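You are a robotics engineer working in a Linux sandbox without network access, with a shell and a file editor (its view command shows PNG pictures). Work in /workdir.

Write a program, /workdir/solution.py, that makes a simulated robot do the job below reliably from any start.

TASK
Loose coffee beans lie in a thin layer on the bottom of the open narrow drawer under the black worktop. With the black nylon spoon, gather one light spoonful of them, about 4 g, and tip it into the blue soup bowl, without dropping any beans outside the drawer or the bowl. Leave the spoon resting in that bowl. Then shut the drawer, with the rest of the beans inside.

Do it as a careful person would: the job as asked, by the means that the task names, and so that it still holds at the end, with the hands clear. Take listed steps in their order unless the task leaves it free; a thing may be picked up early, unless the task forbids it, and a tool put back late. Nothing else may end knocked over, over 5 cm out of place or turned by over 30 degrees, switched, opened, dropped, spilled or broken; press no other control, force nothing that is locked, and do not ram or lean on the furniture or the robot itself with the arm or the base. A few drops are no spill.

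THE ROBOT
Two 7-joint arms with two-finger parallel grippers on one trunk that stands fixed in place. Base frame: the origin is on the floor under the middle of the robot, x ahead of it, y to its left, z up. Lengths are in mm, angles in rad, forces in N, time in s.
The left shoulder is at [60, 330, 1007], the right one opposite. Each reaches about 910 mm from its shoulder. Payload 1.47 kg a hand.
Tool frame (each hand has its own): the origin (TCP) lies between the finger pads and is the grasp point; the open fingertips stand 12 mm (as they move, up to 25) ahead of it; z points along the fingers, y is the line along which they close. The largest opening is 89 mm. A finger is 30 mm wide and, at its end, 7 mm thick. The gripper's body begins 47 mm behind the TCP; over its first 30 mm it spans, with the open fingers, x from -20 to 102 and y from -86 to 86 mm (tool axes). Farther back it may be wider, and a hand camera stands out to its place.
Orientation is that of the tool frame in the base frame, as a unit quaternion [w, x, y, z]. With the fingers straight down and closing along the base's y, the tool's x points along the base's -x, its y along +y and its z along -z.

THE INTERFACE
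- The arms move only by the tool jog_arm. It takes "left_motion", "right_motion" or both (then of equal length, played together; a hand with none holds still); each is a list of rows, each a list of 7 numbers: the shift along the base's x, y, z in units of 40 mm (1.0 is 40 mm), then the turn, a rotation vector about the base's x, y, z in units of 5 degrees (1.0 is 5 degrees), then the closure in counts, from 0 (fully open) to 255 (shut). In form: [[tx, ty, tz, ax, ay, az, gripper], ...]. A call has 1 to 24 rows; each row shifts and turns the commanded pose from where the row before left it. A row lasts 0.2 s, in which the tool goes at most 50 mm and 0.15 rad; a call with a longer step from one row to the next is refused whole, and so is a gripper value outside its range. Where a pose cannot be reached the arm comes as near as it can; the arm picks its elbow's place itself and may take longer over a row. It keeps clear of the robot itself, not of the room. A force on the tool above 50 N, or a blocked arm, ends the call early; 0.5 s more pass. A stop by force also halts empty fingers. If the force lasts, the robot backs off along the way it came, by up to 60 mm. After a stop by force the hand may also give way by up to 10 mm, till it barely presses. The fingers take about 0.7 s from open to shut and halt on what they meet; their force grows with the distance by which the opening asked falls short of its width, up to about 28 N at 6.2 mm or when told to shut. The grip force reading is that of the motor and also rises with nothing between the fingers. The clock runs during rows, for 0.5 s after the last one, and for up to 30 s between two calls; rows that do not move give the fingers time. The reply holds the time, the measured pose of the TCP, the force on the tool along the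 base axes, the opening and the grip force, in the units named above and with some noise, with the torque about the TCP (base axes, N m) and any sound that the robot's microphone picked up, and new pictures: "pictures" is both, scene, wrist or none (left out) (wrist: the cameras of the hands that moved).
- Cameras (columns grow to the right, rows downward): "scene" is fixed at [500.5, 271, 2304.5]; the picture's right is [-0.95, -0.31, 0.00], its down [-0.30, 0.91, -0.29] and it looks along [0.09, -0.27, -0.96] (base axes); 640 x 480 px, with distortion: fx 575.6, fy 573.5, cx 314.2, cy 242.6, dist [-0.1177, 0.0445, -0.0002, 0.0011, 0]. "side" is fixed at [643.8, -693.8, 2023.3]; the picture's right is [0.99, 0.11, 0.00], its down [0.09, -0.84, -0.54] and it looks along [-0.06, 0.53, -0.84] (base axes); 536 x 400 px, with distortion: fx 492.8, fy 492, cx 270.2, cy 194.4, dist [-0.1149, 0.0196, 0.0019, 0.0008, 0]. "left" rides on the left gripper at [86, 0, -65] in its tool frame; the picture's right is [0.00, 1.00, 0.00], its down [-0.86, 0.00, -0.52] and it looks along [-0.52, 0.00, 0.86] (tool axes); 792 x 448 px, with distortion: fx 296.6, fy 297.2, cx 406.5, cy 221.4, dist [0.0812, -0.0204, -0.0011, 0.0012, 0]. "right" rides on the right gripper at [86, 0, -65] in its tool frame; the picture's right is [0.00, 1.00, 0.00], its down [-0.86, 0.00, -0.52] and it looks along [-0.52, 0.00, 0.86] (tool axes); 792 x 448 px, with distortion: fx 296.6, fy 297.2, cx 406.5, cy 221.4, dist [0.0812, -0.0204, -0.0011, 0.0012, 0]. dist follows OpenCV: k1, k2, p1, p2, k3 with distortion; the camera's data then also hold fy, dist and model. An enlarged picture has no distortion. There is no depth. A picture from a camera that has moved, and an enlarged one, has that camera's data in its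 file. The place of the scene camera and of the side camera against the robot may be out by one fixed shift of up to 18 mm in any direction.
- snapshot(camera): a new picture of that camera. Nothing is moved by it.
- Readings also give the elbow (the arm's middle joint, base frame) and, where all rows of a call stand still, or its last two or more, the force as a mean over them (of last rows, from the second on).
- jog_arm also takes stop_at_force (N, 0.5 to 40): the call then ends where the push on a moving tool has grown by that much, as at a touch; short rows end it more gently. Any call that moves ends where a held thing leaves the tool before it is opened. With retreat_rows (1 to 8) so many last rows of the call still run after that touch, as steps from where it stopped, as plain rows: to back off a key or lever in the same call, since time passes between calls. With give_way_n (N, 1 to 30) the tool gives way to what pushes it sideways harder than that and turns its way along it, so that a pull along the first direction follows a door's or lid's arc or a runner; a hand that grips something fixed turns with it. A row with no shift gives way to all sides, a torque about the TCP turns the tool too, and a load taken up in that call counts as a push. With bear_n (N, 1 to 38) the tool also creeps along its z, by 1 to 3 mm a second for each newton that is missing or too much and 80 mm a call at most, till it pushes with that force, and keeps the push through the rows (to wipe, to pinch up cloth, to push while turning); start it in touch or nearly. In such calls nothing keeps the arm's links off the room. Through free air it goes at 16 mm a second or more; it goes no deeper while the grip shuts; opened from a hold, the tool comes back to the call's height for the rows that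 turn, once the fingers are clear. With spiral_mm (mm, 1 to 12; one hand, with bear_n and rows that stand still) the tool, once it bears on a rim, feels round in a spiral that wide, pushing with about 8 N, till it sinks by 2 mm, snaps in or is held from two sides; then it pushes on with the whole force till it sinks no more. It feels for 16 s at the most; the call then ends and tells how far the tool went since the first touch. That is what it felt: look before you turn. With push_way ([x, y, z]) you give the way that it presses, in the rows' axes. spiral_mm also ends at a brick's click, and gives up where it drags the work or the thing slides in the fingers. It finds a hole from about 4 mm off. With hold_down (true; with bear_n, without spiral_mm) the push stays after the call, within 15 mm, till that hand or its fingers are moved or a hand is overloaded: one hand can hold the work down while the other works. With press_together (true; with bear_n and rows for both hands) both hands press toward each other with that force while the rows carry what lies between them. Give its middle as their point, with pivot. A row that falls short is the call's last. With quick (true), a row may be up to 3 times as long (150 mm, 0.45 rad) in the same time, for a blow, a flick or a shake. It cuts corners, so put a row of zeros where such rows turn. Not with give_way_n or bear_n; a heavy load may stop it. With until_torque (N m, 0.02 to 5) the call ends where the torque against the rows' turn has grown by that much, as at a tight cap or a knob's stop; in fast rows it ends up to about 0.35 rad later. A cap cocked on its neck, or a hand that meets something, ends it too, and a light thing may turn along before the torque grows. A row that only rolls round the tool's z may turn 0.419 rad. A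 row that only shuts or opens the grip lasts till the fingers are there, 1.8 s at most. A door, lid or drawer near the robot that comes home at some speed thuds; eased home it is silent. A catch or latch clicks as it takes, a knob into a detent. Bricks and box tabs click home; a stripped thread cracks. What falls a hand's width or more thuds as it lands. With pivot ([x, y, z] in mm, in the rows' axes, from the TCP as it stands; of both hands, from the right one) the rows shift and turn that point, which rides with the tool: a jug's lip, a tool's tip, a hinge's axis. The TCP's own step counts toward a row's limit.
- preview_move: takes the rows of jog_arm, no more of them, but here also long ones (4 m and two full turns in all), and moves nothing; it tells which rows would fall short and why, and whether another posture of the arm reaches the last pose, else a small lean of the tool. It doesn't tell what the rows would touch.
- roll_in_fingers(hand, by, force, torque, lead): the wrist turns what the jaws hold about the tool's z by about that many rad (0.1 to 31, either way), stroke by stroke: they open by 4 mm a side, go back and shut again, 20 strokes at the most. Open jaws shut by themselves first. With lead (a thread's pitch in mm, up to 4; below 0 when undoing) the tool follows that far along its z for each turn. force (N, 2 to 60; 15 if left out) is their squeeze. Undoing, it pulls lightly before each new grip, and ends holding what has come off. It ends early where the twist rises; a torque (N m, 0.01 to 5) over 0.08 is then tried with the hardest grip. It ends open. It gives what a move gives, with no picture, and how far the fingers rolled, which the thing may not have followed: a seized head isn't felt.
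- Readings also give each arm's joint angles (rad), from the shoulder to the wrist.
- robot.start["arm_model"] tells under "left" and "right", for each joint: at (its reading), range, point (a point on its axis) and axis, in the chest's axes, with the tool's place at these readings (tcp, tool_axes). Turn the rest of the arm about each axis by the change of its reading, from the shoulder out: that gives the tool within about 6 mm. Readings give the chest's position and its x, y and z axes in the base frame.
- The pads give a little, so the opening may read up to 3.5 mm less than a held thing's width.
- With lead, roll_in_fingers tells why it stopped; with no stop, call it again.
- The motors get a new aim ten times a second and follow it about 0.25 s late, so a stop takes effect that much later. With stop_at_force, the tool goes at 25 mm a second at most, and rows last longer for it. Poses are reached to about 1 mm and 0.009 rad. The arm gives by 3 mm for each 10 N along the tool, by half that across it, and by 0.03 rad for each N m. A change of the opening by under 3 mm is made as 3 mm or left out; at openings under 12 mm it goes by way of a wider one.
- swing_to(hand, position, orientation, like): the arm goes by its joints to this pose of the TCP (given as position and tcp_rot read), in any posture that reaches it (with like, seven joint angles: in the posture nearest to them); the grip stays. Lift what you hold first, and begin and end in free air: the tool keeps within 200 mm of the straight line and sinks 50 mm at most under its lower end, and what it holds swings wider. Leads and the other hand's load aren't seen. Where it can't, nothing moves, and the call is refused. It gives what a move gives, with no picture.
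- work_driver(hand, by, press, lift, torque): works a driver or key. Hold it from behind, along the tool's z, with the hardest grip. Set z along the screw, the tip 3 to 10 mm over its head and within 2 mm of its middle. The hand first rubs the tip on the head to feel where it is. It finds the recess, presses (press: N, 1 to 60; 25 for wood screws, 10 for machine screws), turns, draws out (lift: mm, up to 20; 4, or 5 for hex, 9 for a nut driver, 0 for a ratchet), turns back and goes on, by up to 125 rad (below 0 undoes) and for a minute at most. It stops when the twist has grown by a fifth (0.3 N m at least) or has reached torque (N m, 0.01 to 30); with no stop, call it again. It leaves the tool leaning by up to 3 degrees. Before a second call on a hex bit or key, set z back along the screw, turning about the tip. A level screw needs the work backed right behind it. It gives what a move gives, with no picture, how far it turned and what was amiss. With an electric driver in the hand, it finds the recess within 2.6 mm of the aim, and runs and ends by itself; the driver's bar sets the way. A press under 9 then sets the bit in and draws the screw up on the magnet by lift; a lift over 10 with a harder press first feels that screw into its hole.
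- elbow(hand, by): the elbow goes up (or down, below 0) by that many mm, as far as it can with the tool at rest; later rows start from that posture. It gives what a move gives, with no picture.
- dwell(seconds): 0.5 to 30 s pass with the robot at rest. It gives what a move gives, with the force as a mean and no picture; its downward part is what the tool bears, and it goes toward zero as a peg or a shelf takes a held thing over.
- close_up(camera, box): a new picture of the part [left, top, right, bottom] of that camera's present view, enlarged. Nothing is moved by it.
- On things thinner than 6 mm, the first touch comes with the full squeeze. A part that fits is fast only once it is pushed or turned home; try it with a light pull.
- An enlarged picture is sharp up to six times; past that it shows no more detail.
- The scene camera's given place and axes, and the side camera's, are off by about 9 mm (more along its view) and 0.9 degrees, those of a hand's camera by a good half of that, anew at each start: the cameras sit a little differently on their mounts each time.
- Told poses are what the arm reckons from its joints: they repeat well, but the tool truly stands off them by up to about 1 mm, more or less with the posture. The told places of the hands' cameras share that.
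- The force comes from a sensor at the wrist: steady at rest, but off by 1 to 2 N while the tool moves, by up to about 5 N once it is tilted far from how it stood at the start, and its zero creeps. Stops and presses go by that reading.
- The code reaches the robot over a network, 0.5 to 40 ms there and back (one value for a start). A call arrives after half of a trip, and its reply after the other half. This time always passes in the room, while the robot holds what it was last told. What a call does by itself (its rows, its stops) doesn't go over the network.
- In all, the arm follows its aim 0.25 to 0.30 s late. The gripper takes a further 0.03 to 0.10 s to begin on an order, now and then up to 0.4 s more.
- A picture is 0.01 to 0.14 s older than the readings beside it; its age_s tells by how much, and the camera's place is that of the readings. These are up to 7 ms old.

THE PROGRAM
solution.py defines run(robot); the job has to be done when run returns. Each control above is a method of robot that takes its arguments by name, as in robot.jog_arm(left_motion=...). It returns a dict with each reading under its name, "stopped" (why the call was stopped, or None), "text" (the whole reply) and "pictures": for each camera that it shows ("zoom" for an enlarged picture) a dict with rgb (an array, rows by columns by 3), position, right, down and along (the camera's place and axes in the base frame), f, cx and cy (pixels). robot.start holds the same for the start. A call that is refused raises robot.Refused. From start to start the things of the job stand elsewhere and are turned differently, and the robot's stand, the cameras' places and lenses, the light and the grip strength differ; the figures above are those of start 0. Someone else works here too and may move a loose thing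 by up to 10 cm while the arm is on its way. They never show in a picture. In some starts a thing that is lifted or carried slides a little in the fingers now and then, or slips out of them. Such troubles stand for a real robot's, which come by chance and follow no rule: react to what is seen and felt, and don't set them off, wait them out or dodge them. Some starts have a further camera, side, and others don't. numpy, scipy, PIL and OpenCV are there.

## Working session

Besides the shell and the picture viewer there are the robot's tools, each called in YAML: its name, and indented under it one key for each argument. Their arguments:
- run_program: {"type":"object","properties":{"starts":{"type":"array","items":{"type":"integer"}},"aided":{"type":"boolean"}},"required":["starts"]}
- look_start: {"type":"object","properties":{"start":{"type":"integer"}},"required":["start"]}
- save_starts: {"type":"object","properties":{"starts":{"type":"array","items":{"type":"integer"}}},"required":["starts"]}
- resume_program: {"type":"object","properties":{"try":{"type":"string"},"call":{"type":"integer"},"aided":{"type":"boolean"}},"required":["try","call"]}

Start 0 reads:
t: 0.0
left_position: [401.5, 539.4, 1256.0]
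left_tcp_rot: [0.001, 0.0, 1.0, 0.001]
left_contact_force: [0.0, 0.0, 0.0]
left_torque: [0.0, 0.0, 0.0]
left_opening: 88.9
left_grasp_force: 0.1
left_joint angles: [-0.686, -0.058, 0.126, 1.244, 0.007, 1.953, 2.585]
left_elbow: [91.2, 347.0, 1302.8]
right_position: [342.3, -190.7, 1232.8]
right_tcp_rot: [0.001, 0.0, 1.0, 0.0]
right_contact_force: [0.0, 0.0, 0.0]
right_torque: [0.0, 0.0, 0.0]
right_opening: 88.9
right_grasp_force: 0.0
right_joint angles: [1.208, -0.463, -0.463, 1.63, -0.215, 1.922, -2.428]
right_elbow: [49.9, -421.1, 1289.9]
chest position: [-0.2, 0.1, 1007.0]
chest axes: [[1.0, 0.0001, 0.0], [-0.0001, 1.0, 0.0], [0.0, 0.0, 1.0]]
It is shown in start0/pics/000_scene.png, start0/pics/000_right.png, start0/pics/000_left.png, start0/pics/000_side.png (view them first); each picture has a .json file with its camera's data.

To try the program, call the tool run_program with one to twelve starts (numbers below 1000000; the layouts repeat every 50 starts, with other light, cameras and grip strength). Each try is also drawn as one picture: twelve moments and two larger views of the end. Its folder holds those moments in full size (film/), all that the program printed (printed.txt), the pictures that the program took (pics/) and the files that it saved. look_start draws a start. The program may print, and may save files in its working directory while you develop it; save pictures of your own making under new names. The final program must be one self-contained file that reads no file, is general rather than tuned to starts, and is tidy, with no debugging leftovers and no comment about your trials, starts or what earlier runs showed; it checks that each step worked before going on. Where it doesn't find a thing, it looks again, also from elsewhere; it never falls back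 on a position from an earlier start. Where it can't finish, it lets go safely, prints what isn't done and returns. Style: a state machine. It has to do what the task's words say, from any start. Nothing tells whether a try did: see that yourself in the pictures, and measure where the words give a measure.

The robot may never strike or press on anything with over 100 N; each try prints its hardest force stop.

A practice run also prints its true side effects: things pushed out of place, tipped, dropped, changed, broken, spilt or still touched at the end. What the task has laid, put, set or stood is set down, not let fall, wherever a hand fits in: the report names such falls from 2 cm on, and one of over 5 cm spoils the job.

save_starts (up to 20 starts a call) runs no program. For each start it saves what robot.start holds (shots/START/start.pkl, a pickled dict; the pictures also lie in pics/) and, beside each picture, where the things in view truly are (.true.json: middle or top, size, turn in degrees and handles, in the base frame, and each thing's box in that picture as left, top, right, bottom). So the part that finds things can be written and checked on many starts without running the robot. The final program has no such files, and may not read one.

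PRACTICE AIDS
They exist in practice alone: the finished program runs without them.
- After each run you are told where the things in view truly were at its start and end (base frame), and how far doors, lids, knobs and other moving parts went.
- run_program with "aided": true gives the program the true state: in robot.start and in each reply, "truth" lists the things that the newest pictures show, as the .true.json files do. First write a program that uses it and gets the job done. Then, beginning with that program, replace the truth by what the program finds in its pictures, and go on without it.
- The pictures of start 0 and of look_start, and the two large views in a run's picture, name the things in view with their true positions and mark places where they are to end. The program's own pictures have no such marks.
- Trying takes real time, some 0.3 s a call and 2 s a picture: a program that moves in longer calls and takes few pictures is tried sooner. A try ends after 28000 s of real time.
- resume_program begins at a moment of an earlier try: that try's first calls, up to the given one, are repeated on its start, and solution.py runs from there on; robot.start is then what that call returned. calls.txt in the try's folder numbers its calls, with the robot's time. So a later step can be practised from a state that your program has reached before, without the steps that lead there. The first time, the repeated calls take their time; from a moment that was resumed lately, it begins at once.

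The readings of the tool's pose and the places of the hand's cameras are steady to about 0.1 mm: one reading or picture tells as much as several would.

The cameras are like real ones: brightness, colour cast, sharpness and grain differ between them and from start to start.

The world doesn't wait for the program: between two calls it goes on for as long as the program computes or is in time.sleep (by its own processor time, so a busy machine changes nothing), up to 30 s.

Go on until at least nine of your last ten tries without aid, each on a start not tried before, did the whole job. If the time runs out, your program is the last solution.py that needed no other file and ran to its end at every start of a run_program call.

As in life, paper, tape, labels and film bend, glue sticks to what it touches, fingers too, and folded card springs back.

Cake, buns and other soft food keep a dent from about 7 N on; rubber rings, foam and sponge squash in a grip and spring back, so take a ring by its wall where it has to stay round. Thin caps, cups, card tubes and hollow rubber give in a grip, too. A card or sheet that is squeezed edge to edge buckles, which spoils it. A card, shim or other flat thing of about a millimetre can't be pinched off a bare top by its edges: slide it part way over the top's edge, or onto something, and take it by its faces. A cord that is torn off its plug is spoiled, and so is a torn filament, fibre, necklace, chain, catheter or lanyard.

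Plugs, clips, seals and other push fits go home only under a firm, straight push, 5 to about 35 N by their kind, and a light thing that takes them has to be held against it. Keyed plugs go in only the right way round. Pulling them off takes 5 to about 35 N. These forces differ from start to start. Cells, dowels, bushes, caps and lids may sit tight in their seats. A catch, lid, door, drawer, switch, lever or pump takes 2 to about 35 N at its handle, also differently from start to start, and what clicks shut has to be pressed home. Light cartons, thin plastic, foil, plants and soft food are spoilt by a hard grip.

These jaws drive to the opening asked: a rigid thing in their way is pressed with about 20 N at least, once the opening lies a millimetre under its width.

```bash
cd /workdir && ls -laR . | head -50 && cat start0/pics/*.json; nproc; free -g; python3 -V
```

```text
.:
total 16
drwxr-xr-x  4 agent agent 4096 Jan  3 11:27 .
drwxr-xr-x 22 root  root  4096 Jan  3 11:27 ..
drwxr-xr-x  2 agent agent 4096 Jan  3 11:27 pics
drwxr-xr-x  3 agent agent 4096 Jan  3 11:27 start0

./pics:
total 8
drwxr-xr-x 2 agent agent 4096 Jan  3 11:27 .
drwxr-xr-x 4 agent agent 4096 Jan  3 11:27 ..

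./start0:
total 12
drwxr-xr-x 3 agent agent 4096 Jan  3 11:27 .
drwxr-xr-x 4 agent agent 4096 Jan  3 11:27 ..
drwxr-xr-x 2 agent agent 4096 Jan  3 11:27 pics

./start0/pics:
total 1804
drwxr-xr-x 2 agent agent   4096 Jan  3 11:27 .
drwxr-xr-x 3 agent agent   4096 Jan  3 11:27 ..
-rw-r--r-- 1 agent agent    269 Jan  1  1970 000_left.json
-rw-r--r-- 1 agent agent 537911 Jan  1  1970 000_left.png
-rw-r--r-- 1 agent agent    274 Jan  1  1970 000_right.json
-rw-r--r-- 1 agent agent 482872 Jan  1  1970 000_right.png
-rw-r--r-- 1 agent agent    275 Jan  1  1970 000_scene.json
-rw-r--r-- 1 agent agent 462313 Jan  1  1970 000_scene.png
-rw-r--r-- 1 agent agent    273 Jan  1  1970 000_side.json
-rw-r--r-- 1 agent agent 332846 Jan  1  1970 000_side.png
{"position": [314.8, 538.5, 1319.7], "right": [-0.0009, 1.0, 0.0015], "down": [0.8559, 0.0, 0.5173], "along": [0.5173, 0.0017, -0.8559], "f": 296.6, "cx": 406.5, "cy": 221.4, "fy": 297.2, "dist": [0.0812, -0.0204, -0.0011, 0.0012, 0], "model": "radial", "age_s": 0.034}{"position": [256.7, -191.3, 1298.4], "right": [-0.0005, 1.0, 0.0014], "down": [0.8558, -0.0003, 0.5172], "along": [0.5172, 0.0015, -0.8558], "f": 296.6, "cx": 406.5, "cy": 221.4, "fy": 297.2, "dist": [0.0812, -0.0204, -0.0011, 0.0012, 0], "model": "radial", "age_s": 0.053}{"position": [500.5, 271.0, 2304.5], "right": [-0.9494, -0.3142, 0.0], "down": [-0.3007, 0.9087, -0.2895], "along": [0.091, -0.2749, -0.9572], "f": 575.6, "cx": 314.2, "cy": 242.6, "fy": 573.5, "dist": [-0.1177, 0.0445, -0.0002, 0.0011, 0], "model": "radial", "age_s": 0.108}{"position": [643.8, -693.8, 2023.3], "right": [0.9942, 0.1073, 0.0], "down": [0.0906, -0.8392, -0.5363], "along": [-0.0575, 0.5332, -0.844], "f": 492.8, "cx": 270.2, "cy": 194.4, "fy": 492.0, "dist": [-0.1149, 0.0196, 0.0019, 0.0008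, 0], "model": "radial", "age_s": 0.113}2
               total        used        free      shared  buff/cache   available
Mem:               3           0           3           0           0           3
Swap:              0           0           0
Python 3.13.15
```

View /workdir/start0/pics/000_scene.png

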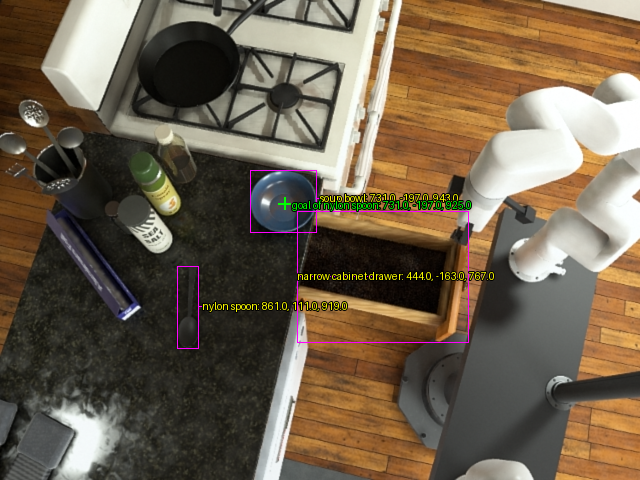

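View /workdir/start0/pics/000_right.png

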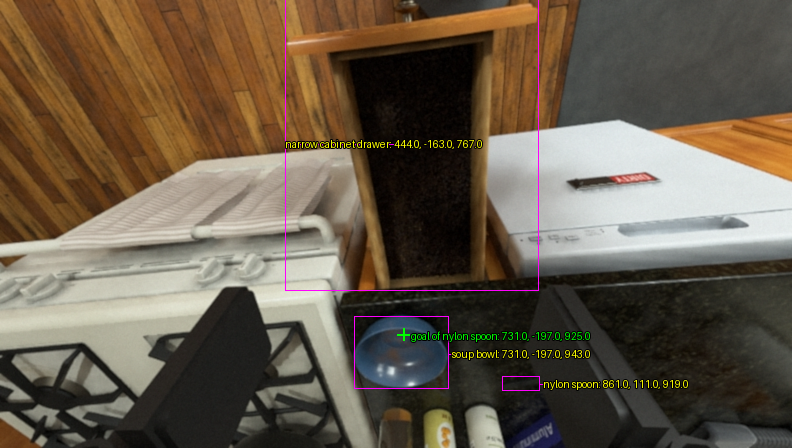

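View /workdir/start0/pics/000_left.png

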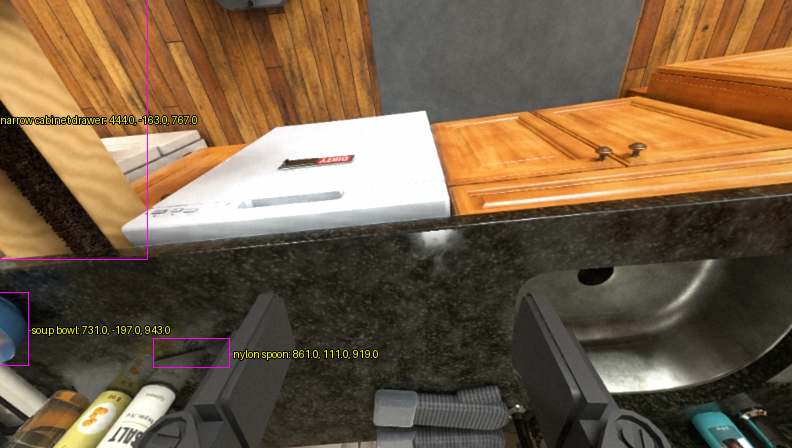

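View /workdir/start0/pics/000_side.png

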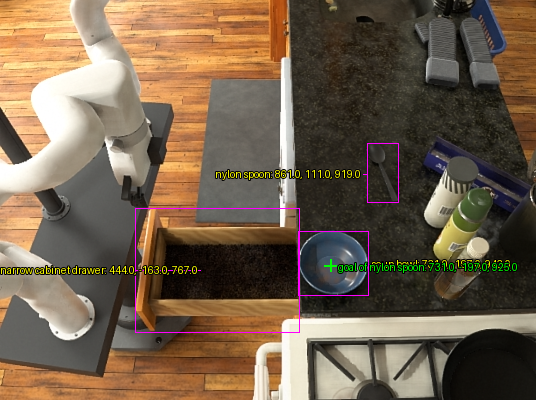

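save_starts:
  starts: [0,1,2,3,4,5,6,7,8,9,10,11,12,13,14,15,16,17,18,19]

```text
shots/0: start.pkl, pics/000_scene.true.json, pics/000_right.true.json, pics/000_left.true.json, pics/000_side.true.json
shots/1: start.pkl, pics/000_scene.true.json, pics/000_right.true.json, pics/000_left.true.json, pics/000_side.true.json
shots/2: start.pkl, pics/000_scene.true.json, pics/000_right.true.json, pics/000_left.true.json, pics/000_side.true.json
shots/3: start.pkl, pics/000_scene.true.json, pics/000_right.true.json, pics/000_left.true.json, pics/000_side.true.json
shots/4: start.pkl, pics/000_scene.true.json, pics/000_right.true.json, pics/000_left.true.json, pics/000_side.true.json
shots/5: start.pkl, pics/000_scene.true.json, pics/000_right.true.json, pics/000_left.true.json, pics/000_side.true.json
shots/6: start.pkl, pics/000_scene.true.json, pics/000_right.true.json, pics/000_left.true.json, pics/000_side.true.json
shots/7: start.pkl, pics/000_scene.true.json, pics/000_right.true.json, pics/000_left.true.json, pics/000_side.true.json
shots/8: start.pkl, pics/000_scene.true.json, pics/000_right.true.json, pics/000_left.true.json, pics/000_side.true.json
shots/9: start.pkl, pics/000_scene.true.json, pics/000_right.true.json, pics/000_left.true.json, pics/000_side.true.json
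shots/10: start.pkl, pics/000_scene.true.json, pics/000_right.true.json, pics/000_left.true.json, pics/000_side.true.json
shots/11: start.pkl, pics/000_scene.true.json, pics/000_right.true.json, pics/000_left.true.json, pics/000_side.true.json
shots/12: start.pkl, pics/000_scene.true.json, pics/000_right.true.json, pics/000_left.true.json, pics/000_side.true.json
shots/13: start.pkl, pics/000_scene.true.json, pics/000_right.true.json, pics/000_left.true.json, pics/000_side.true.json
shots/14: start.pkl, pics/000_scene.true.json, pics/000_right.true.json, pics/000_left.true.json, pics/000_side.true.json
shots/15: start.pkl, pics/000_scene.true.json, pics/000_right.true.json, pics/000_left.true.json, pics/000_side.true.json
shots/16: start.pkl, pics/000_scene.true.json, pics/000_right.true.json, pics/000_left.true.json, pics/000_side.true.json
shots/17: start.pkl, pics/000_scene.true.json, pics/000_right.true.json, pics/000_left.true.json, pics/000_side.true.json
shots/18: start.pkl, pics/000_scene.true.json, pics/000_right.true.json, pics/000_left.true.json, pics/000_side.true.json
shots/19: start.pkl, pics/000_scene.true.json, pics/000_right.true.json, pics/000_left.true.json, pics/000_side.true.json
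```

```bash
cd /workdir && ls -la shots/0 shots/0/pics; cat shots/0/pics/000_scene.true.json; echo; cat shots/0/pics/000_right.true.json; echo; python3 -c "
import pickle
s=pickle.load(open('shots/0/start.pkl','rb'))
for k,v in s.items():
    if k=='pictures':
        for c,p in v.items(): print(c,{kk:(vv if kk!='rgb' else vv.shape) for kk,vv in p.items()})
    else: print(k,':',v)
"; pip list 2>/dev/null
```

```text
shots/0:
total 3628
drwxr-xr-x  3 agent agent    4096 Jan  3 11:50 .
drwxr-xr-x 22 agent agent    4096 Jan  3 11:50 ..
drwxr-xr-x  2 agent agent    4096 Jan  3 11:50 pics
-rw-r--r--  1 agent agent 3699172 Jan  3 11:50 start.pkl

shots/0/pics:
total 1872
drwxr-xr-x 2 agent agent   4096 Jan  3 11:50 .
drwxr-xr-x 3 agent agent   4096 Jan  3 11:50 ..
-rw-r--r-- 1 agent agent    269 Jan  1  1970 000_left.json
-rw-r--r-- 1 agent agent 557503 Jan  1  1970 000_left.png
-rw-r--r-- 1 agent agent    589 Jan  1  1970 000_left.true.json
-rw-r--r-- 1 agent agent    274 Jan  1  1970 000_right.json
-rw-r--r-- 1 agent agent 502798 Jan  1  1970 000_right.png
-rw-r--r-- 1 agent agent    589 Jan  1  1970 000_right.true.json
-rw-r--r-- 1 agent agent    275 Jan  1  1970 000_scene.json
-rw-r--r-- 1 agent agent 470872 Jan  1  1970 000_scene.png
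-rw-r--r-- 1 agent agent    590 Jan  1  1970 000_scene.true.json
-rw-r--r-- 1 agent agent    273 Jan  1  1970 000_side.json
-rw-r--r-- 1 agent agent 338234 Jan  1  1970 000_side.png
-rw-r--r-- 1 agent agent    590 Jan  1  1970 000_side.true.json
{"time_s": 0.0, "things": [{"name": "nylon spoon", "centre": [861.0, 111.0, 919.0], "size": [50.0, 200.0, 8.0], "yaw": 18.0, "tilt": 0, "foot_top_z": [915.0, 923.0], "box": [177, 266, 198, 348]}, {"name": "narrow cabinet drawer", "centre": [444.0, -163.0, 767.0], "handles": [[228.0, -187.0, 788.0]], "moves": "slides", "axis": [-0.99, -0.11, 0.0], "now": 420.0, "shut_open": [0.0, 430.0], "box": [297, 211, 468, 342]}, {"name": "soup bowl", "centre": [731.0, -197.0, 943.0], "size": [160.0, 156.0, 56.0], "yaw": 64.0, "tilt": 0, "foot_top_z": [915.0, 971.0], "box": [250, 170, 316, 232]}]}
{"time_s": 0.0, "things": [{"name": "nylon spoon", "centre": [861.0, 111.0, 919.0], "size": [50.0, 200.0, 8.0], "yaw": 18.0, "tilt": 0, "foot_top_z": [915.0, 923.0], "box": [502, 376, 539, 390]}, {"name": "narrow cabinet drawer", "centre": [444.0, -163.0, 767.0], "handles": [[228.0, -187.0, 788.0]], "moves": "slides", "axis": [-0.99, -0.11, 0.0], "now": 420.0, "shut_open": [0.0, 430.0], "box": [285, -5, 538, 290]}, {"name": "soup bowl", "centre": [731.0, -197.0, 943.0], "size": [160.0, 156.0, 56.0], "yaw": 64.0, "tilt": 0, "foot_top_z": [915.0, 971.0], "box": [354, 316, 448, 388]}]}
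stopped : None
text : t: 0.0
left_position: [401.5, 539.4, 1256.0]
left_tcp_rot: [0.001, 0.0, 1.0, 0.001]
left_contact_force: [0.0, 0.0, 0.0]
left_torque: [0.0, 0.0, 0.0]
left_opening: 88.9
left_grasp_force: 0.1
left_joint angles: [-0.686, -0.058, 0.126, 1.244, 0.007, 1.953, 2.585]
left_elbow: [91.2, 347.0, 1302.8]
right_position: [342.3, -190.7, 1232.8]
right_tcp_rot: [0.001, 0.0, 1.0, 0.0]
right_contact_force: [0.0, 0.0, 0.0]
right_torque: [0.0, 0.0, 0.0]
right_opening: 88.9
right_grasp_force: 0.0
right_joint angles: [1.208, -0.463, -0.463, 1.63, -0.215, 1.922, -2.428]
right_elbow: [49.9, -421.1, 1289.9]
chest position: [-0.2, 0.1, 1007.0]
chest axes: [[1.0, 0.0001, 0.0], [-0.0001, 1.0, 0.0], [0.0, 0.0, 1.0]]
t : 0.0
left_position : [401.5, 539.4, 1256.0]
left_tcp_rot : [0.001, 0.0, 1.0, 0.001]
left_contact_force : [0.0, 0.0, 0.0]
left_torque : [0.0, 0.0, 0.0]
left_opening : 88.9
left_grasp_force : 0.1
left_joint angles : [-0.686, -0.058, 0.126, 1.244, 0.007, 1.953, 2.585]
left_elbow : [91.2, 347.0, 1302.8]
right_position : [342.3, -190.7, 1232.8]
right_tcp_rot : [0.001, 0.0, 1.0, 0.0]
right_contact_force : [0.0, 0.0, 0.0]
right_torque : [0.0, 0.0, 0.0]
right_opening : 88.9
right_grasp_force : 0.0
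right_joint angles : [1.208, -0.463, -0.463, 1.63, -0.215, 1.922, -2.428]
right_elbow : [49.9, -421.1, 1289.9]
chest position : [-0.2, 0.1, 1007.0]
chest axes : [[1.0, 0.0001, 0.0], [-0.0001, 1.0, 0.0], [0.0, 0.0, 1.0]]
scene {'position': array([ 500.5,  271. , 2304.5]), 'right': array([-0.9494, -0.3142,  0.    ]), 'down': array([-0.3007,  0.9087, -0.2895]), 'along': array([ 0.091 , -0.2749, -0.9572]), 'f': 575.6, 'cx': 314.2, 'cy': 242.6, 'fy': 573.5, 'dist': array([-0.1177,  0.0445, -0.0002,  0.0011,  0.    ]), 'model': 'radial', 'age_s': 0.108, 'rgb': (480, 640, 3)}
right {'position': array([ 256.7, -191.3, 1298.4]), 'right': array([-5.0e-04,  1.0e+00,  1.4e-03]), 'down': array([ 8.558e-01, -3.000e-04,  5.172e-01]), 'along': array([ 0.5172,  0.0015, -0.8558]), 'f': 296.6, 'cx': 406.5, 'cy': 221.4, 'fy': 297.2, 'dist': array([ 0.0812, -0.0204, -0.0011,  0.0012,  0.    ]), 'model': 'radial', 'age_s': 0.053, 'rgb': (448, 792, 3)}
left {'position': array([ 314.8,  538.5, 1319.7]), 'right': array([-9.0e-04,  1.0e+00,  1.5e-03]), 'down': array([0.8559, 0.    , 0.5173]), 'along': array([ 0.5173,  0.0017, -0.8559]), 'f': 296.6, 'cx': 406.5, 'cy': 221.4, 'fy': 297.2, 'dist': array([ 0.0812, -0.0204, -0.0011,  0.0012,  0.    ]), 'model': 'radial', 'age_s': 0.034, 'rgb': (448, 792, 3)}
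side {'position': array([ 643.8, -693.8, 2023.3]), 'right': array([0.9942, 0.1073, 0.    ]), 'down': array([ 0.0906, -0.8392, -0.5363]), 'along': array([-0.0575,  0.5332, -0.844 ]), 'f': 492.8, 'cx': 270.2, 'cy': 194.4, 'fy': 492.0, 'dist': array([-0.1149,  0.0196,  0.0019,  0.0008,  0.    ]), 'model': 'radial', 'age_s': 0.113, 'rgb': (400, 536, 3)}
arm_model : {'left': {'at': [-0.68539, -0.05742, 0.12601, 1.2439, 0.00733, 1.95302, 2.58448], 'range': [[-3.05433, 3.05433], [-2.02458, 2.05949], [-3.05433, 3.05433], [-0.05236, 3.15905], [-3.05433, 3.05433], [-1.65806, 3.10669], [-3.05433, 3.05433]], 'point': [[60.0, 330.0, 0.0], [60.0, 330.0, 0.0], [47.0, 319.3, 292.5], [91.4, 347.1, 295.5], [336.7, 499.0, 495.7], [336.7, 499.0, 495.7], [401.3, 539.3, 398.8]], 'axis': [[0.0, 0.0, -1.0], [-0.6329, 0.7742, 0.0], [0.0445, 0.0364, -0.9983], [-0.5307, 0.8475, 0.0072], [-0.7873, -0.4898, -0.3746], [-0.5284, 0.849, 0.0005], [-0.0012, -0.0013, 1.0]], 'slides': [False, False, False, False, False, False, False], 'tcp': [401.5, 539.5, 249.0], 'tool_axes': [[-1.0, 0.0004, -0.0012], [0.0004, 1.0, 0.0013], [0.0012, 0.0013, -1.0]]}, 'right': {'at': [1.20794, -0.46269, -0.46321, 1.63014, -0.21415, 1.92231, -2.42793], 'range': [[-3.05433, 3.05433], [-2.02458, 2.05949], [-3.05433, 3.05433], [-0.05236, 3.15905], [-3.05433, 3.05433], [-1.65806, 3.10669], [-3.05433, 3.05433]], 'point': [[60.0, -330.0, 0.0], [60.0, -330.0, 0.0], [13.6, -452.3, 262.2], [50.4, -421.3, 283.2], [284.6, -240.7, 472.6], [284.6, -240.7, 472.6], [342.2, -190.9, 375.6]], 'axis': [[0.0, 0.0, 1.0], [-0.9349, 0.3549, 0.0], [-0.1584, -0.4172, 0.8949], [-0.6945, 0.6913, 0.1994], [0.71, 0.6136, 0.3455], [-0.6538, 0.7566, 0.0], [0.001, 0.0009, -1.0]], 'slides': [False, False, False, False, False, False, False], 'tcp': [342.4, -190.8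, 225.9], 'tool_axes': [[-1.0, 0.0009, -0.001], [0.0009, 1.0, 0.0009], [0.001, 0.0009, -1.0]]}}
```

```bash
cd /workdir && cat > summ.py <<'E'
import json,pickle,glob,sys,os
for i in sorted(int(os.path.basename(p)) for p in glob.glob('shots/*')):
    s=pickle.load(open(f'shots/{i}/start.pkl','rb'))
    T={}
    for f in glob.glob(f'shots/{i}/pics/*.true.json'):
        for t in json.load(open(f))['things']: T[t['name']]=t
    sp=T.get('nylon spoon');d=T.get('narrow cabinet drawer');b=T.get('soup bowl')
    print(i,list(s['pictures']),'\n   spoon',sp and (sp['centre'],sp['size'],sp['yaw'],sp['tilt']),'bowl',b and (b['centre'],b['size']),'\n   drawer',d and (d['centre'],d['handles'],d['axis'],d['now']),'\n   L',s['left_position'],'R',s['right_position'],s['chest position'],'cam',s['pictures']['scene']['position'], [n for n in T if n not in('nylon spoon','narrow cabinet drawer','soup bowl')])
E
python3 summ.py; python3 -c "
import numpy,scipy,cv2,PIL;print(numpy.__version__,scipy.__version__,cv2.__version__)
try:
  import matplotlib;print('mpl')
except Exception as e: print(e)
try:
  import mujoco;print('mj')
except Exception as e: print(e)
"
python3 -c "
from PIL import Image
import numpy as np
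for k in range(2):
  W=Image.new('RGB',(640*3,480*3))
  for j in range(9):
    W.paste(Image.open(f'shots/{k*9+j+1}/pics/000_scene.png'),(j%3*640,j//3*480))
  W.save(f'pics/m{k}.png')
"
```

```text
0 ['scene', 'right', 'left', 'side'] 
   spoon ([861.0, 111.0, 919.0], [50.0, 200.0, 8.0], 18.0, 0) bowl ([731.0, -197.0, 943.0], [160.0, 156.0, 56.0]) 
   drawer ([444.0, -163.0, 767.0], [[228.0, -187.0, 788.0]], [-0.99, -0.11, 0.0], 420.0) 
   L [401.5, 539.4, 1256.0] R [342.3, -190.7, 1232.8] [-0.2, 0.1, 1007.0] cam [ 500.5  271.  2304.5] []
1 ['scene', 'right', 'left', 'side'] 
   spoon ([749.0, 426.0, 919.0], [50.0, 200.0, 8.0], 84.0, 0) bowl ([724.0, 115.0, 943.0], [160.0, 156.0, 56.0]) 
   drawer ([433.0, -132.0, 767.0], [[216.0, -146.0, 788.0]], [-1.0, -0.06, 0.0], 420.0) 
   L [331.8, 624.0, 1217.2] R [291.5, -131.7, 1269.5] [-0.2, 0.2, 1007.1] cam [ 239.9   -2.6 1930.7] []
2 ['scene', 'right', 'left', 'side'] 
   spoon ([850.0, 223.0, 919.0], [50.0, 200.0, 8.0], 86.0, 0) bowl ([792.0, -134.0, 943.0], [160.0, 156.0, 56.0]) 
   drawer ([446.0, -170.0, 767.0], [[230.0, -191.0, 788.0]], [-1.0, -0.1, 0.0], 420.0) 
   L [389.1, 558.4, 1162.3] R [331.5, -208.4, 1204.4] [-0.0, -0.1, 1007.0] cam [ 427.1  272.7 1990.5] []
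3 ['scene', 'right', 'left', 'side'] 
   spoon ([841.0, 386.0, 919.0], [50.0, 200.0, 8.0], -139.0, 0) bowl ([790.0, 36.0, 943.0], [160.0, 156.0, 56.0]) 
   drawer ([424.0, -128.0, 767.0], [[207.0, -137.0, 788.0]], [-1.0, -0.04, 0.0], 420.0) 
   L [348.5, 608.1, 1221.9] R [373.2, -119.2, 1204.0] [0.1, -0.0, 1006.9] cam [ 482.7  351.9 2016.4] []
4 ['scene', 'right', 'left', 'side'] 
   spoon ([890.0, 166.0, 919.0], [50.0, 200.0, 8.0], 113.0, 0) bowl ([801.0, -47.0, 943.0], [160.0, 156.0, 56.0]) 
   drawer ([503.0, -200.0, 767.0], [[287.0, -175.0, 788.0]], [-0.99, 0.12, 0.0], 420.0) 
   L [386.8, 562.0, 1162.6] R [324.7, -219.6, 1231.7] [-0.2, 0.0, 1007.0] cam [ 612.   238.3 1984.7] []
5 ['scene', 'right', 'left', 'side'] 
   spoon ([481.0, 574.0, 919.0], [50.0, 200.0, 8.0], 5.0, 0) bowl ([714.0, 290.0, 943.0], [160.0, 156.0, 56.0]) 
   drawer ([456.0, 137.0, 767.0], [[298.0, -13.0, 788.0]], [-0.72, -0.69, 0.0], 420.0) 
   L [276.5, 276.7, 1242.1] R [320.0, 12.4, 1213.0] [0.1, 0.2, 1006.9] cam [ 419.5   93.  1838.2] []
6 ['scene', 'right', 'left', 'side'] 
   spoon ([781.0, 243.0, 919.0], [50.0, 200.0, 8.0], -42.0, 0) bowl ([757.0, -125.0, 943.0], [160.0, 156.0, 56.0]) 
   drawer ([427.0, -95.0, 767.0], [[211.0, -113.0, 788.0]], [-1.0, -0.08, 0.0], 420.0) 
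   L [288.8, 512.8, 1272.2] R [351.4, -172.7, 1251.0] [-0.0, -0.2, 1006.9] cam [ 275.5  -33.9 1906.7] []
7 ['scene', 'right', 'left', 'side'] 
   spoon ([795.0, 319.0, 919.0], [50.0, 200.0, 8.0], -177.0, 0) bowl ([780.0, -180.0, 943.0], [160.0, 156.0, 56.0]) 
   drawer ([385.0, -178.0, 767.0], [[167.0, -177.0, 788.0]], [-1.0, 0.01, 0.0], 420.0) 
   L [393.2, 552.2, 1162.9] R [336.3, -200.2, 1250.3] [0.0, 0.1, 1006.9] cam [ 354.7  397.7 1956.6] []
8 ['scene', 'right', 'left', 'side'] 
   spoon ([723.0, 231.0, 919.0], [50.0, 200.0, 8.0], -14.0, 0) bowl ([832.0, -55.0, 943.0], [160.0, 156.0, 56.0]) 
   drawer ([441.0, -47.0, 767.0], [[225.0, -23.0, 788.0]], [-0.99, 0.11, 0.0], 420.0) 
   L [373.5, 118.9, 1227.2] R [367.5, -136.8, 1198.6] [-0.0, 0.1, 1007.2] cam [ 178.5 -122.4 2163.8] []
9 ['scene', 'right', 'left', 'side'] 
   spoon ([722.0, 113.0, 919.0], [50.0, 200.0, 8.0], -56.0, 0) bowl ([700.0, -124.0, 943.0], [160.0, 156.0, 56.0]) 
   drawer ([402.0, -204.0, 767.0], [[186.0, -181.0, 788.0]], [-0.99, 0.1, 0.0], 420.0) 
   L [309.7, 82.6, 1286.8] R [340.8, -193.8, 1224.0] [-0.0, -0.1, 1007.0] cam [ 532.1  157.  1876.4] []
10 ['scene', 'right', 'left', 'side'] 
   spoon ([758.0, 251.0, 919.0], [50.0, 200.0, 8.0], -162.0, 0) bowl ([649.0, -282.0, 943.0], [160.0, 156.0, 56.0]) 
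   drawer ([387.0, -221.0, 767.0], [[170.0, -205.0, 788.0]], [-1.0, 0.07, 0.0], 420.0) 
   L [463.2, 9.9, 1234.9] R [300.5, -251.0, 1199.4] [0.1, 0.2, 1007.2] cam [ 436.1 -189.  1883.8] ['dishwasher cycle button', 'dishwasher dry button', 'dishwasher start button']
11 ['scene', 'right', 'left', 'side'] 
   spoon ([688.0, 131.0, 919.0], [50.0, 200.0, 8.0], -173.0, 0) bowl ([715.0, -181.0, 943.0], [160.0, 156.0, 56.0]) 
   drawer ([419.0, -128.0, 767.0], [[202.0, -134.0, 788.0]], [-1.0, -0.02, 0.0], 420.0) 
   L [458.7, 62.8, 1209.7] R [314.8, -233.3, 1199.8] [0.2, 0.1, 1007.1] cam [ 401.  -214.8 1829. ] ['dishwasher start button', 'dishwasher cycle button', 'dishwasher dry button']
12 ['scene', 'right', 'left', 'side'] 
   spoon ([866.0, 254.0, 919.0], [50.0, 200.0, 8.0], 165.0, 0) bowl ([784.0, -56.0, 943.0], [160.0, 156.0, 56.0]) 
   drawer ([379.0, -186.0, 767.0], [[161.0, -191.0, 788.0]], [-1.0, -0.02, 0.0], 420.0) 
   L [476.2, 635.0, 1162.6] R [345.5, -184.4, 1187.7] [-0.0, -0.1, 1007.2] cam [ 436.4  299.5 2055.4] []
13 ['scene', 'right', 'left', 'side'] 
   spoon ([544.0, 788.0, 919.0], [50.0, 200.0, 8.0], 39.0, 0) bowl ([714.0, 221.0, 943.0], [160.0, 156.0, 56.0]) 
   drawer ([455.0, 108.0, 767.0], [[287.0, -30.0, 788.0]], [-0.77, -0.64, 0.0], 420.0) 
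   L [411.9, 469.5, 1192.6] R [319.5, 16.8, 1231.6] [-0.1, 0.1, 1006.9] cam [ 345.9  370.9 1950. ] ['dishwasher cycle button', 'dishwasher dry button', 'dishwasher start button']
14 ['scene', 'right', 'left', 'side'] 
   spoon ([821.0, 264.0, 919.0], [50.0, 200.0, 8.0], 179.0, 0) bowl ([792.0, -58.0, 943.0], [160.0, 156.0, 56.0]) 
   drawer ([391.0, -155.0, 767.0], [[174.0, -139.0, 788.0]], [-1.0, 0.07, 0.0], 420.0) 
   L [376.7, 575.1, 1187.0] R [354.7, -165.7, 1231.2] [0.0, -0.0, 1007.0] cam [ 260.7  442.3 1933.2] []
15 ['scene', 'right', 'left', 'side'] 
   spoon ([905.0, 200.0, 919.0], [50.0, 200.0, 8.0], -110.0, 0) bowl ([729.0, -150.0, 943.0], [160.0, 156.0, 56.0]) 
   drawer ([408.0, -252.0, 767.0], [[192.0, -272.0, 788.0]], [-1.0, -0.09, 0.0], 420.0) 
   L [407.5, 529.3, 1194.1] R [333.4, -205.1, 1271.4] [-0.0, -0.1, 1007.1] cam [ 446.4  -21.5 2047.2] []
16 ['scene', 'right', 'left', 'side'] 
   spoon ([823.0, 369.0, 919.0], [50.0, 200.0, 8.0], 49.0, 0) bowl ([777.0, -11.0, 943.0], [160.0, 156.0, 56.0]) 
   drawer ([416.0, -151.0, 767.0], [[200.0, -176.0, 788.0]], [-0.99, -0.12, 0.0], 420.0) 
   L [279.4, 525.0, 1270.9] R [369.8, -129.6, 1247.5] [-0.1, -0.1, 1007.1] cam [ 252.2  239.8 1977.4] []
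17 ['scene', 'right', 'left', 'side'] 
   spoon ([806.0, 102.0, 919.0], [50.0, 200.0, 8.0], 92.0, 0) bowl ([744.0, -164.0, 943.0], [160.0, 156.0, 56.0]) 
   drawer ([411.0, -150.0, 767.0], [[194.0, -146.0, 788.0]], [-1.0, 0.02, 0.0], 420.0) 
   L [398.4, 542.9, 1163.0] R [329.9, -212.3, 1213.8] [0.0, -0.0, 1007.2] cam [ 423.6  136.8 1961.6] []
18 ['scene', 'right', 'left', 'side'] 
   spoon ([387.0, 763.0, 919.0], [50.0, 200.0, 8.0], -166.0, 0) bowl ([577.0, 488.0, 943.0], [160.0, 156.0, 56.0]) 
   drawer ([455.0, 121.0, 767.0], [[291.0, -22.0, 788.0]], [-0.75, -0.66, 0.0], 420.0) 
   L [152.5, 608.9, 1275.9] R [317.5, 45.3, 1188.2] [0.1, -0.0, 1007.1] cam [ 199.2  313.4 1949.5] []
19 ['scene', 'right', 'left', 'side'] 
   spoon ([696.0, 6.0, 919.0], [50.0, 200.0, 8.0], 151.0, 0) bowl ([707.0, -136.0, 943.0], [160.0, 156.0, 56.0]) 
   drawer ([388.0, -190.0, 767.0], [[171.0, -192.0, 788.0]], [-1.0, -0.01, 0.0], 420.0) 
   L [312.6, 70.0, 1276.4] R [303.0, -248.5, 1248.1] [-0.2, -0.1, 1007.1] cam [ 484.2 -134.2 1869.4] []
2.3.5 1.16.1 4.12.0
No module named 'matplotlib'
mj
```

View /workdir/pics/m0.png

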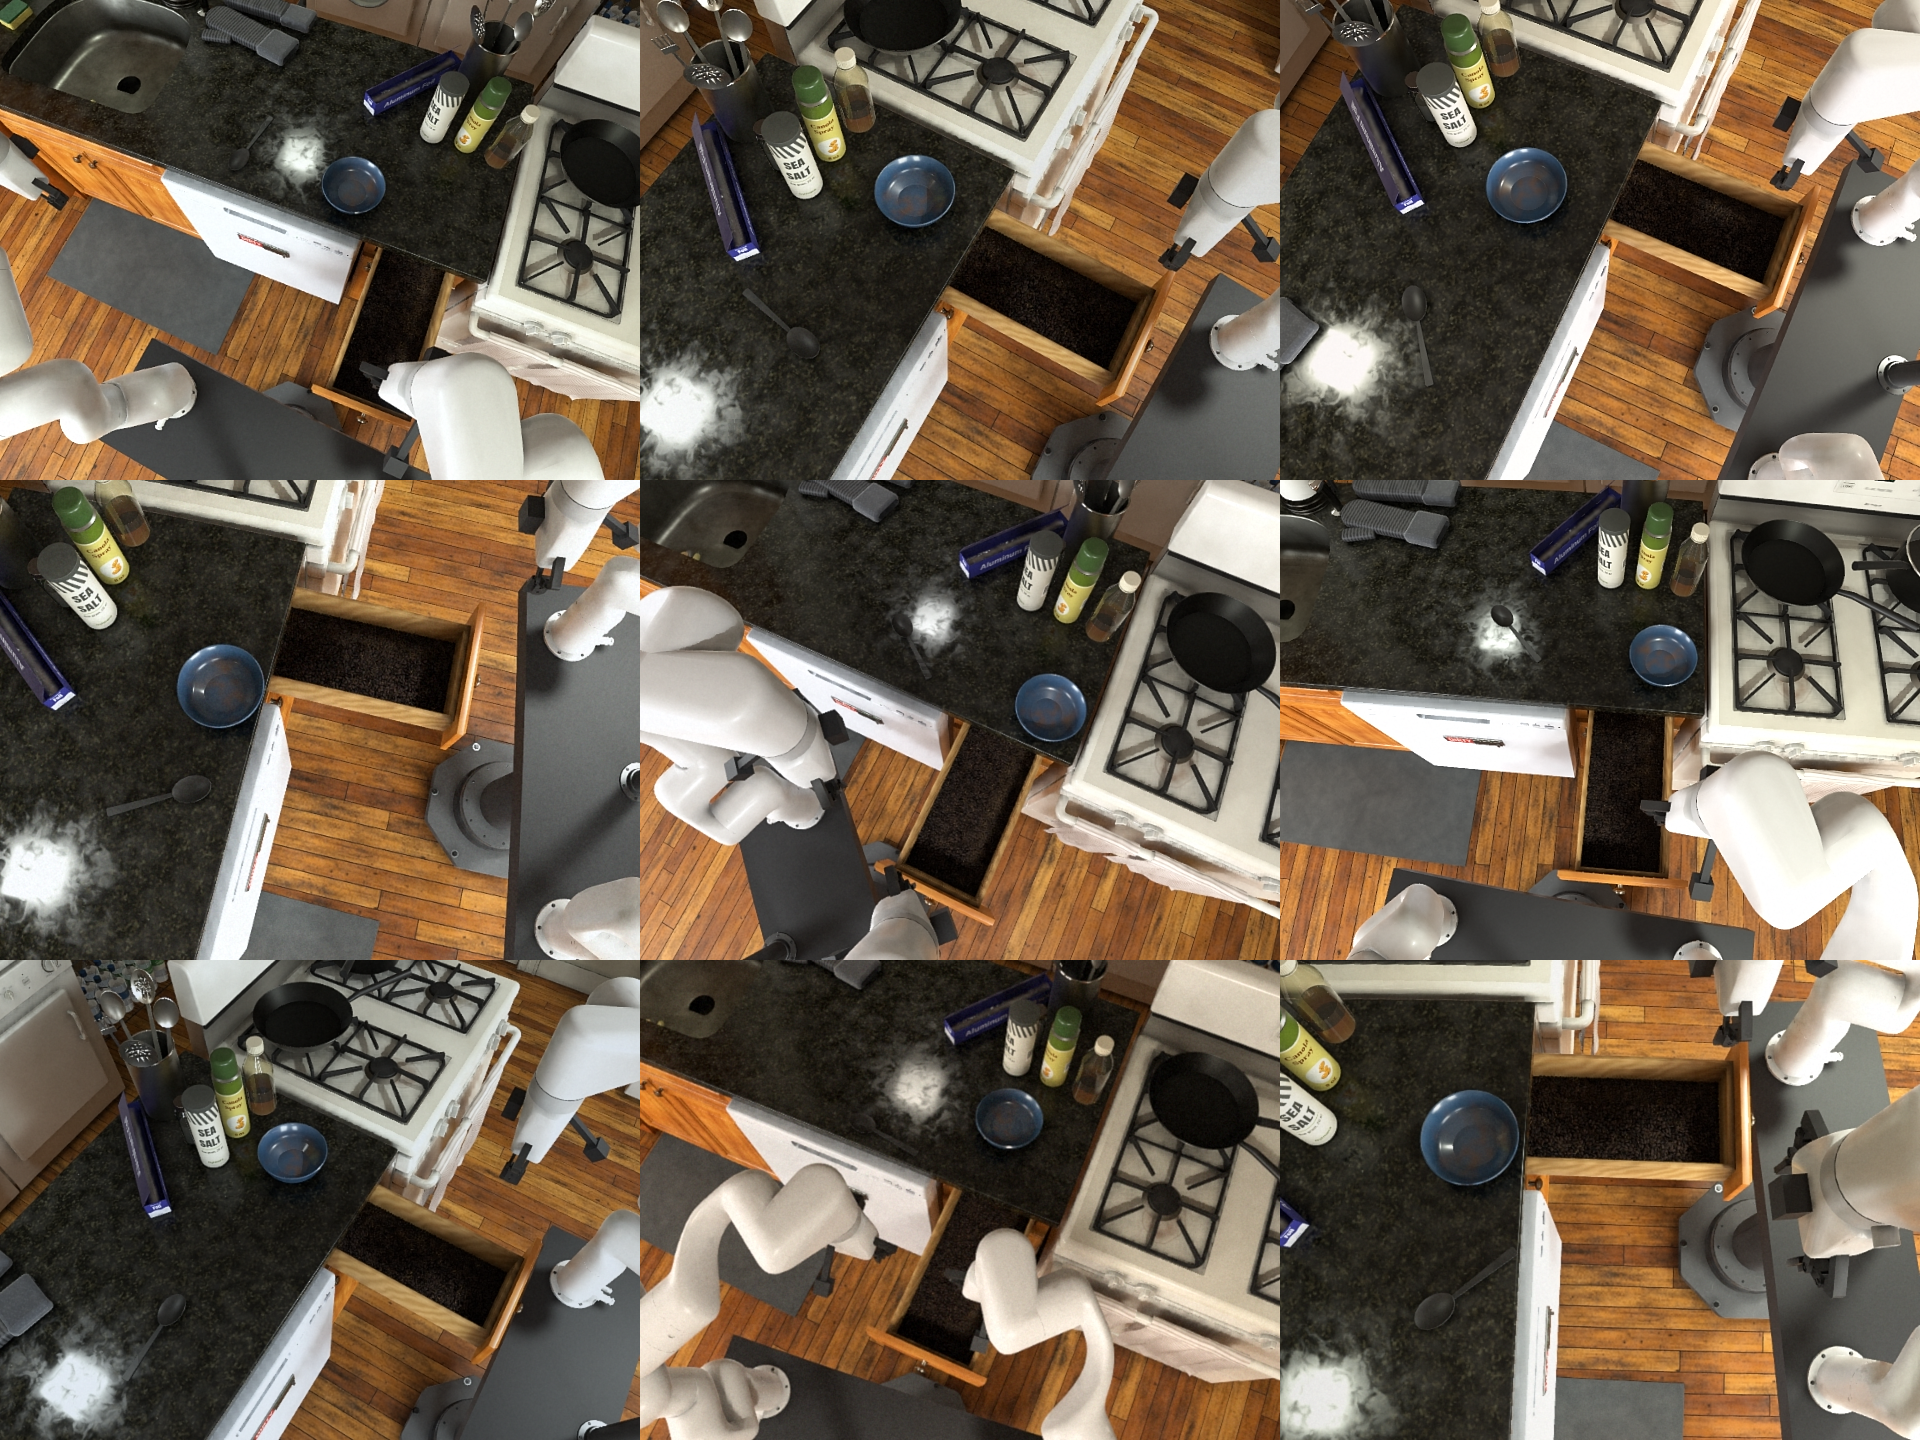

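```bash
mkdir -p /workdir/dev && cd /workdir && cat > dev/base.py <<'E'
import numpy as np, cv2, pickle, time
from scipy.spatial.transform import Rotation as Rot
np.set_printoptions(precision=2, suppress=True, linewidth=160)
def unit(v):
    v=np.asarray(v,float); return v/np.linalg.norm(v)
def q2R(q): return Rot.from_quat([q[1],q[2],q[3],q[0]]).as_matrix()
def R2q(R):
    q=Rot.from_matrix(R).as_quat(); return [float(q[3]),float(q[0]),float(q[1]),float(q[2])]
def rot(axis,deg): return Rot.from_rotvec(unit(axis)*np.radians(deg)).as_matrix()
def toolR(z,x):
    z=unit(z); x=np.asarray(x,float); x=unit(x-z*(x@z)); return np.column_stack([x,np.cross(z,x),z])
def camK(p):
    K=np.array([[p['f'],0,p['cx']],[0,p.get('fy',p['f']),p['cy']],[0,0,1.]])
    return K,np.array(p.get('dist',np.zeros(5)),float)
def camR(p): return np.array([p['right'],p['down'],p['along']],float)
def project(p,P):
    P=np.atleast_2d(P).astype(float); c=(P-np.array(p['position']))@camR(p).T
    K,d=camK(p); x=c[:,0]/c[:,2]; y=c[:,1]/c[:,2]; r2=x*x+y*y
    k=1+d[0]*r2+d[1]*r2*r2+d[4]*r2**3
    xd=x*k+2*d[2]*x*y+d[3]*(r2+2*x*x); yd=y*k+d[2]*(r2+2*y*y)+2*d[3]*x*y
    return np.column_stack([K[0,0]*xd+K[0,2],K[1,1]*yd+K[1,2]])
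def rays(p,uv):
    K,d=camK(p); uv=np.atleast_2d(uv).astype(float)
    n=cv2.undistortPointsIter(uv[:,None,:],K,d,None,None,(3,30,1e-8))[:,0]
    return np.column_stack([n,np.ones(len(n))])@camR(p)
def onplane(p,uv,z):
    r=rays(p,uv); o=np.array(p['position']); return o+r*((z-o[2])/r[:,2])[:,None]
def triang(obs):
    A=np.zeros((3,3));b=np.zeros(3)
    for p,uv in obs:
        r=unit(rays(p,uv)[0]); M=np.eye(3)-np.outer(r,r); A+=M; b+=M@np.array(p['position'])
    return np.linalg.solve(A,b)
class Dev:
    def __init__(s,robot):
        s.r=robot; s.last=dict(robot.start); s.grip={'left':0,'right':0}; s.n=0
        s.cmd={h:s.pose(h) for h in s.grip}
    def upd(s,rep):
        s.last.update(rep); return rep
    def pose(s,h): return np.array(s.last[h+'_position'],float),q2R(s.last[h+'_tcp_rot'])
    def rows(s,h,p0,R0,p,R,step=40,ang=0.12,n=None):
        rv=Rot.from_matrix(R@R0.T).as_rotvec(); d=p-p0
        n=n or max(1,int(np.ceil(max(np.linalg.norm(d)/step,np.linalg.norm(rv)/ang))))
        return [[*map(float,d/n/40),*map(float,np.degrees(rv)/n/5),s.grip[h]]]*n
    def move(s,h,p,R=None,step=40,ang=0.12,**kw):
        p0,R0=s.pose(h); R=R0 if R is None else R
        rows=s.rows(h,p0,R0,np.array(p,float),R,step,ang)
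        for i in range(0,len(rows),24):
            rep=s.upd(s.r.jog_arm(**{h+'_motion':rows[i:i+24]},**kw))
            if rep['stopped']: print('STOP',rep['stopped']); break
        p1,R1=s.pose(h)
        print('move',h,np.array(p),'err',p1-p,np.degrees(Rot.from_matrix(R1@R.T).magnitude()).round(2),'F',s.last[h+'_contact_force'],'t',s.last['t'])
        return rep
    def setgrip(s,h,g):
        s.grip[h]=g
        rep=s.upd(s.r.jog_arm(**{h+'_motion':[[0,0,0,0,0,0,g]]}))
        print('grip',g,rep[h+'_opening'],rep[h+'_grasp_force']); return rep
    def snap(s,cam,name):
        rep=s.r.snapshot(camera=cam); p=rep['pictures'][cam]; s.save(p,name,rep); return p
    def zoom(s,cam,box,name):
        rep=s.r.close_up(camera=cam,box=[int(b) for b in box]); p=rep['pictures']['zoom']; s.save(p,name,rep); return p
    def save(s,p,name,rep):
        d=dict(p); d['state']={k:v for k,v in s.last.items() if k not in('pictures','text','arm_model')}; d['truth']=rep.get('truth')
        pickle.dump(d,open(name+'.pkl','wb')); cv2.imwrite(name+'.png',p['rgb'][...,::-1])
E
cat > dev/e1.py <<'E'
def run(robot):
    D=Dev(robot)
    print(robot.start['truth'])
    t0=time.time()
    down=toolR([0,0,-1],[-1,0,0])
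    # camera straight down
    Rc=rot([0,1,0],31)@down
    D.move('right',[400,-170,1000],Rc)
    print(D.last['text'])
    D.snap('right','d1')
    D.zoom('right',[330,160,490,280],'d1z')
    print('wall',time.time()-t0)
    D.move('right',[400,-170,960],down)
    D.snap('right','d2')
    D.move('right',[400,-260,1000],Rc)
    D.snap('right','d3')
    D.move('right',[400,-80,1000],Rc)
    D.snap('right','d4')
    D.move('right',[600,-190,1080],down)
    D.snap('right','b1')
    R=rot([0,0,1],-15)@rot([0,1,0],-30)@down
    D.move('left',[760,160,1060],R)
    p=D.snap('left','s1')
    R=rot([0,0,1],-15)@rot([0,1,0],-45)@down
    D.move('left',[830,120,980],R)
    p=D.snap('left','s2')
    uv=project(p,[861,111,919])[0]
    D.zoom('left',[uv[0]-200,max(0,uv[1]-100),uv[0]+200,min(447,uv[1]+100)],'s2z')
    print('wall',time.time()-t0)
E
cat dev/base.py dev/e1.py > solution.py
```

```text
(no output)
```

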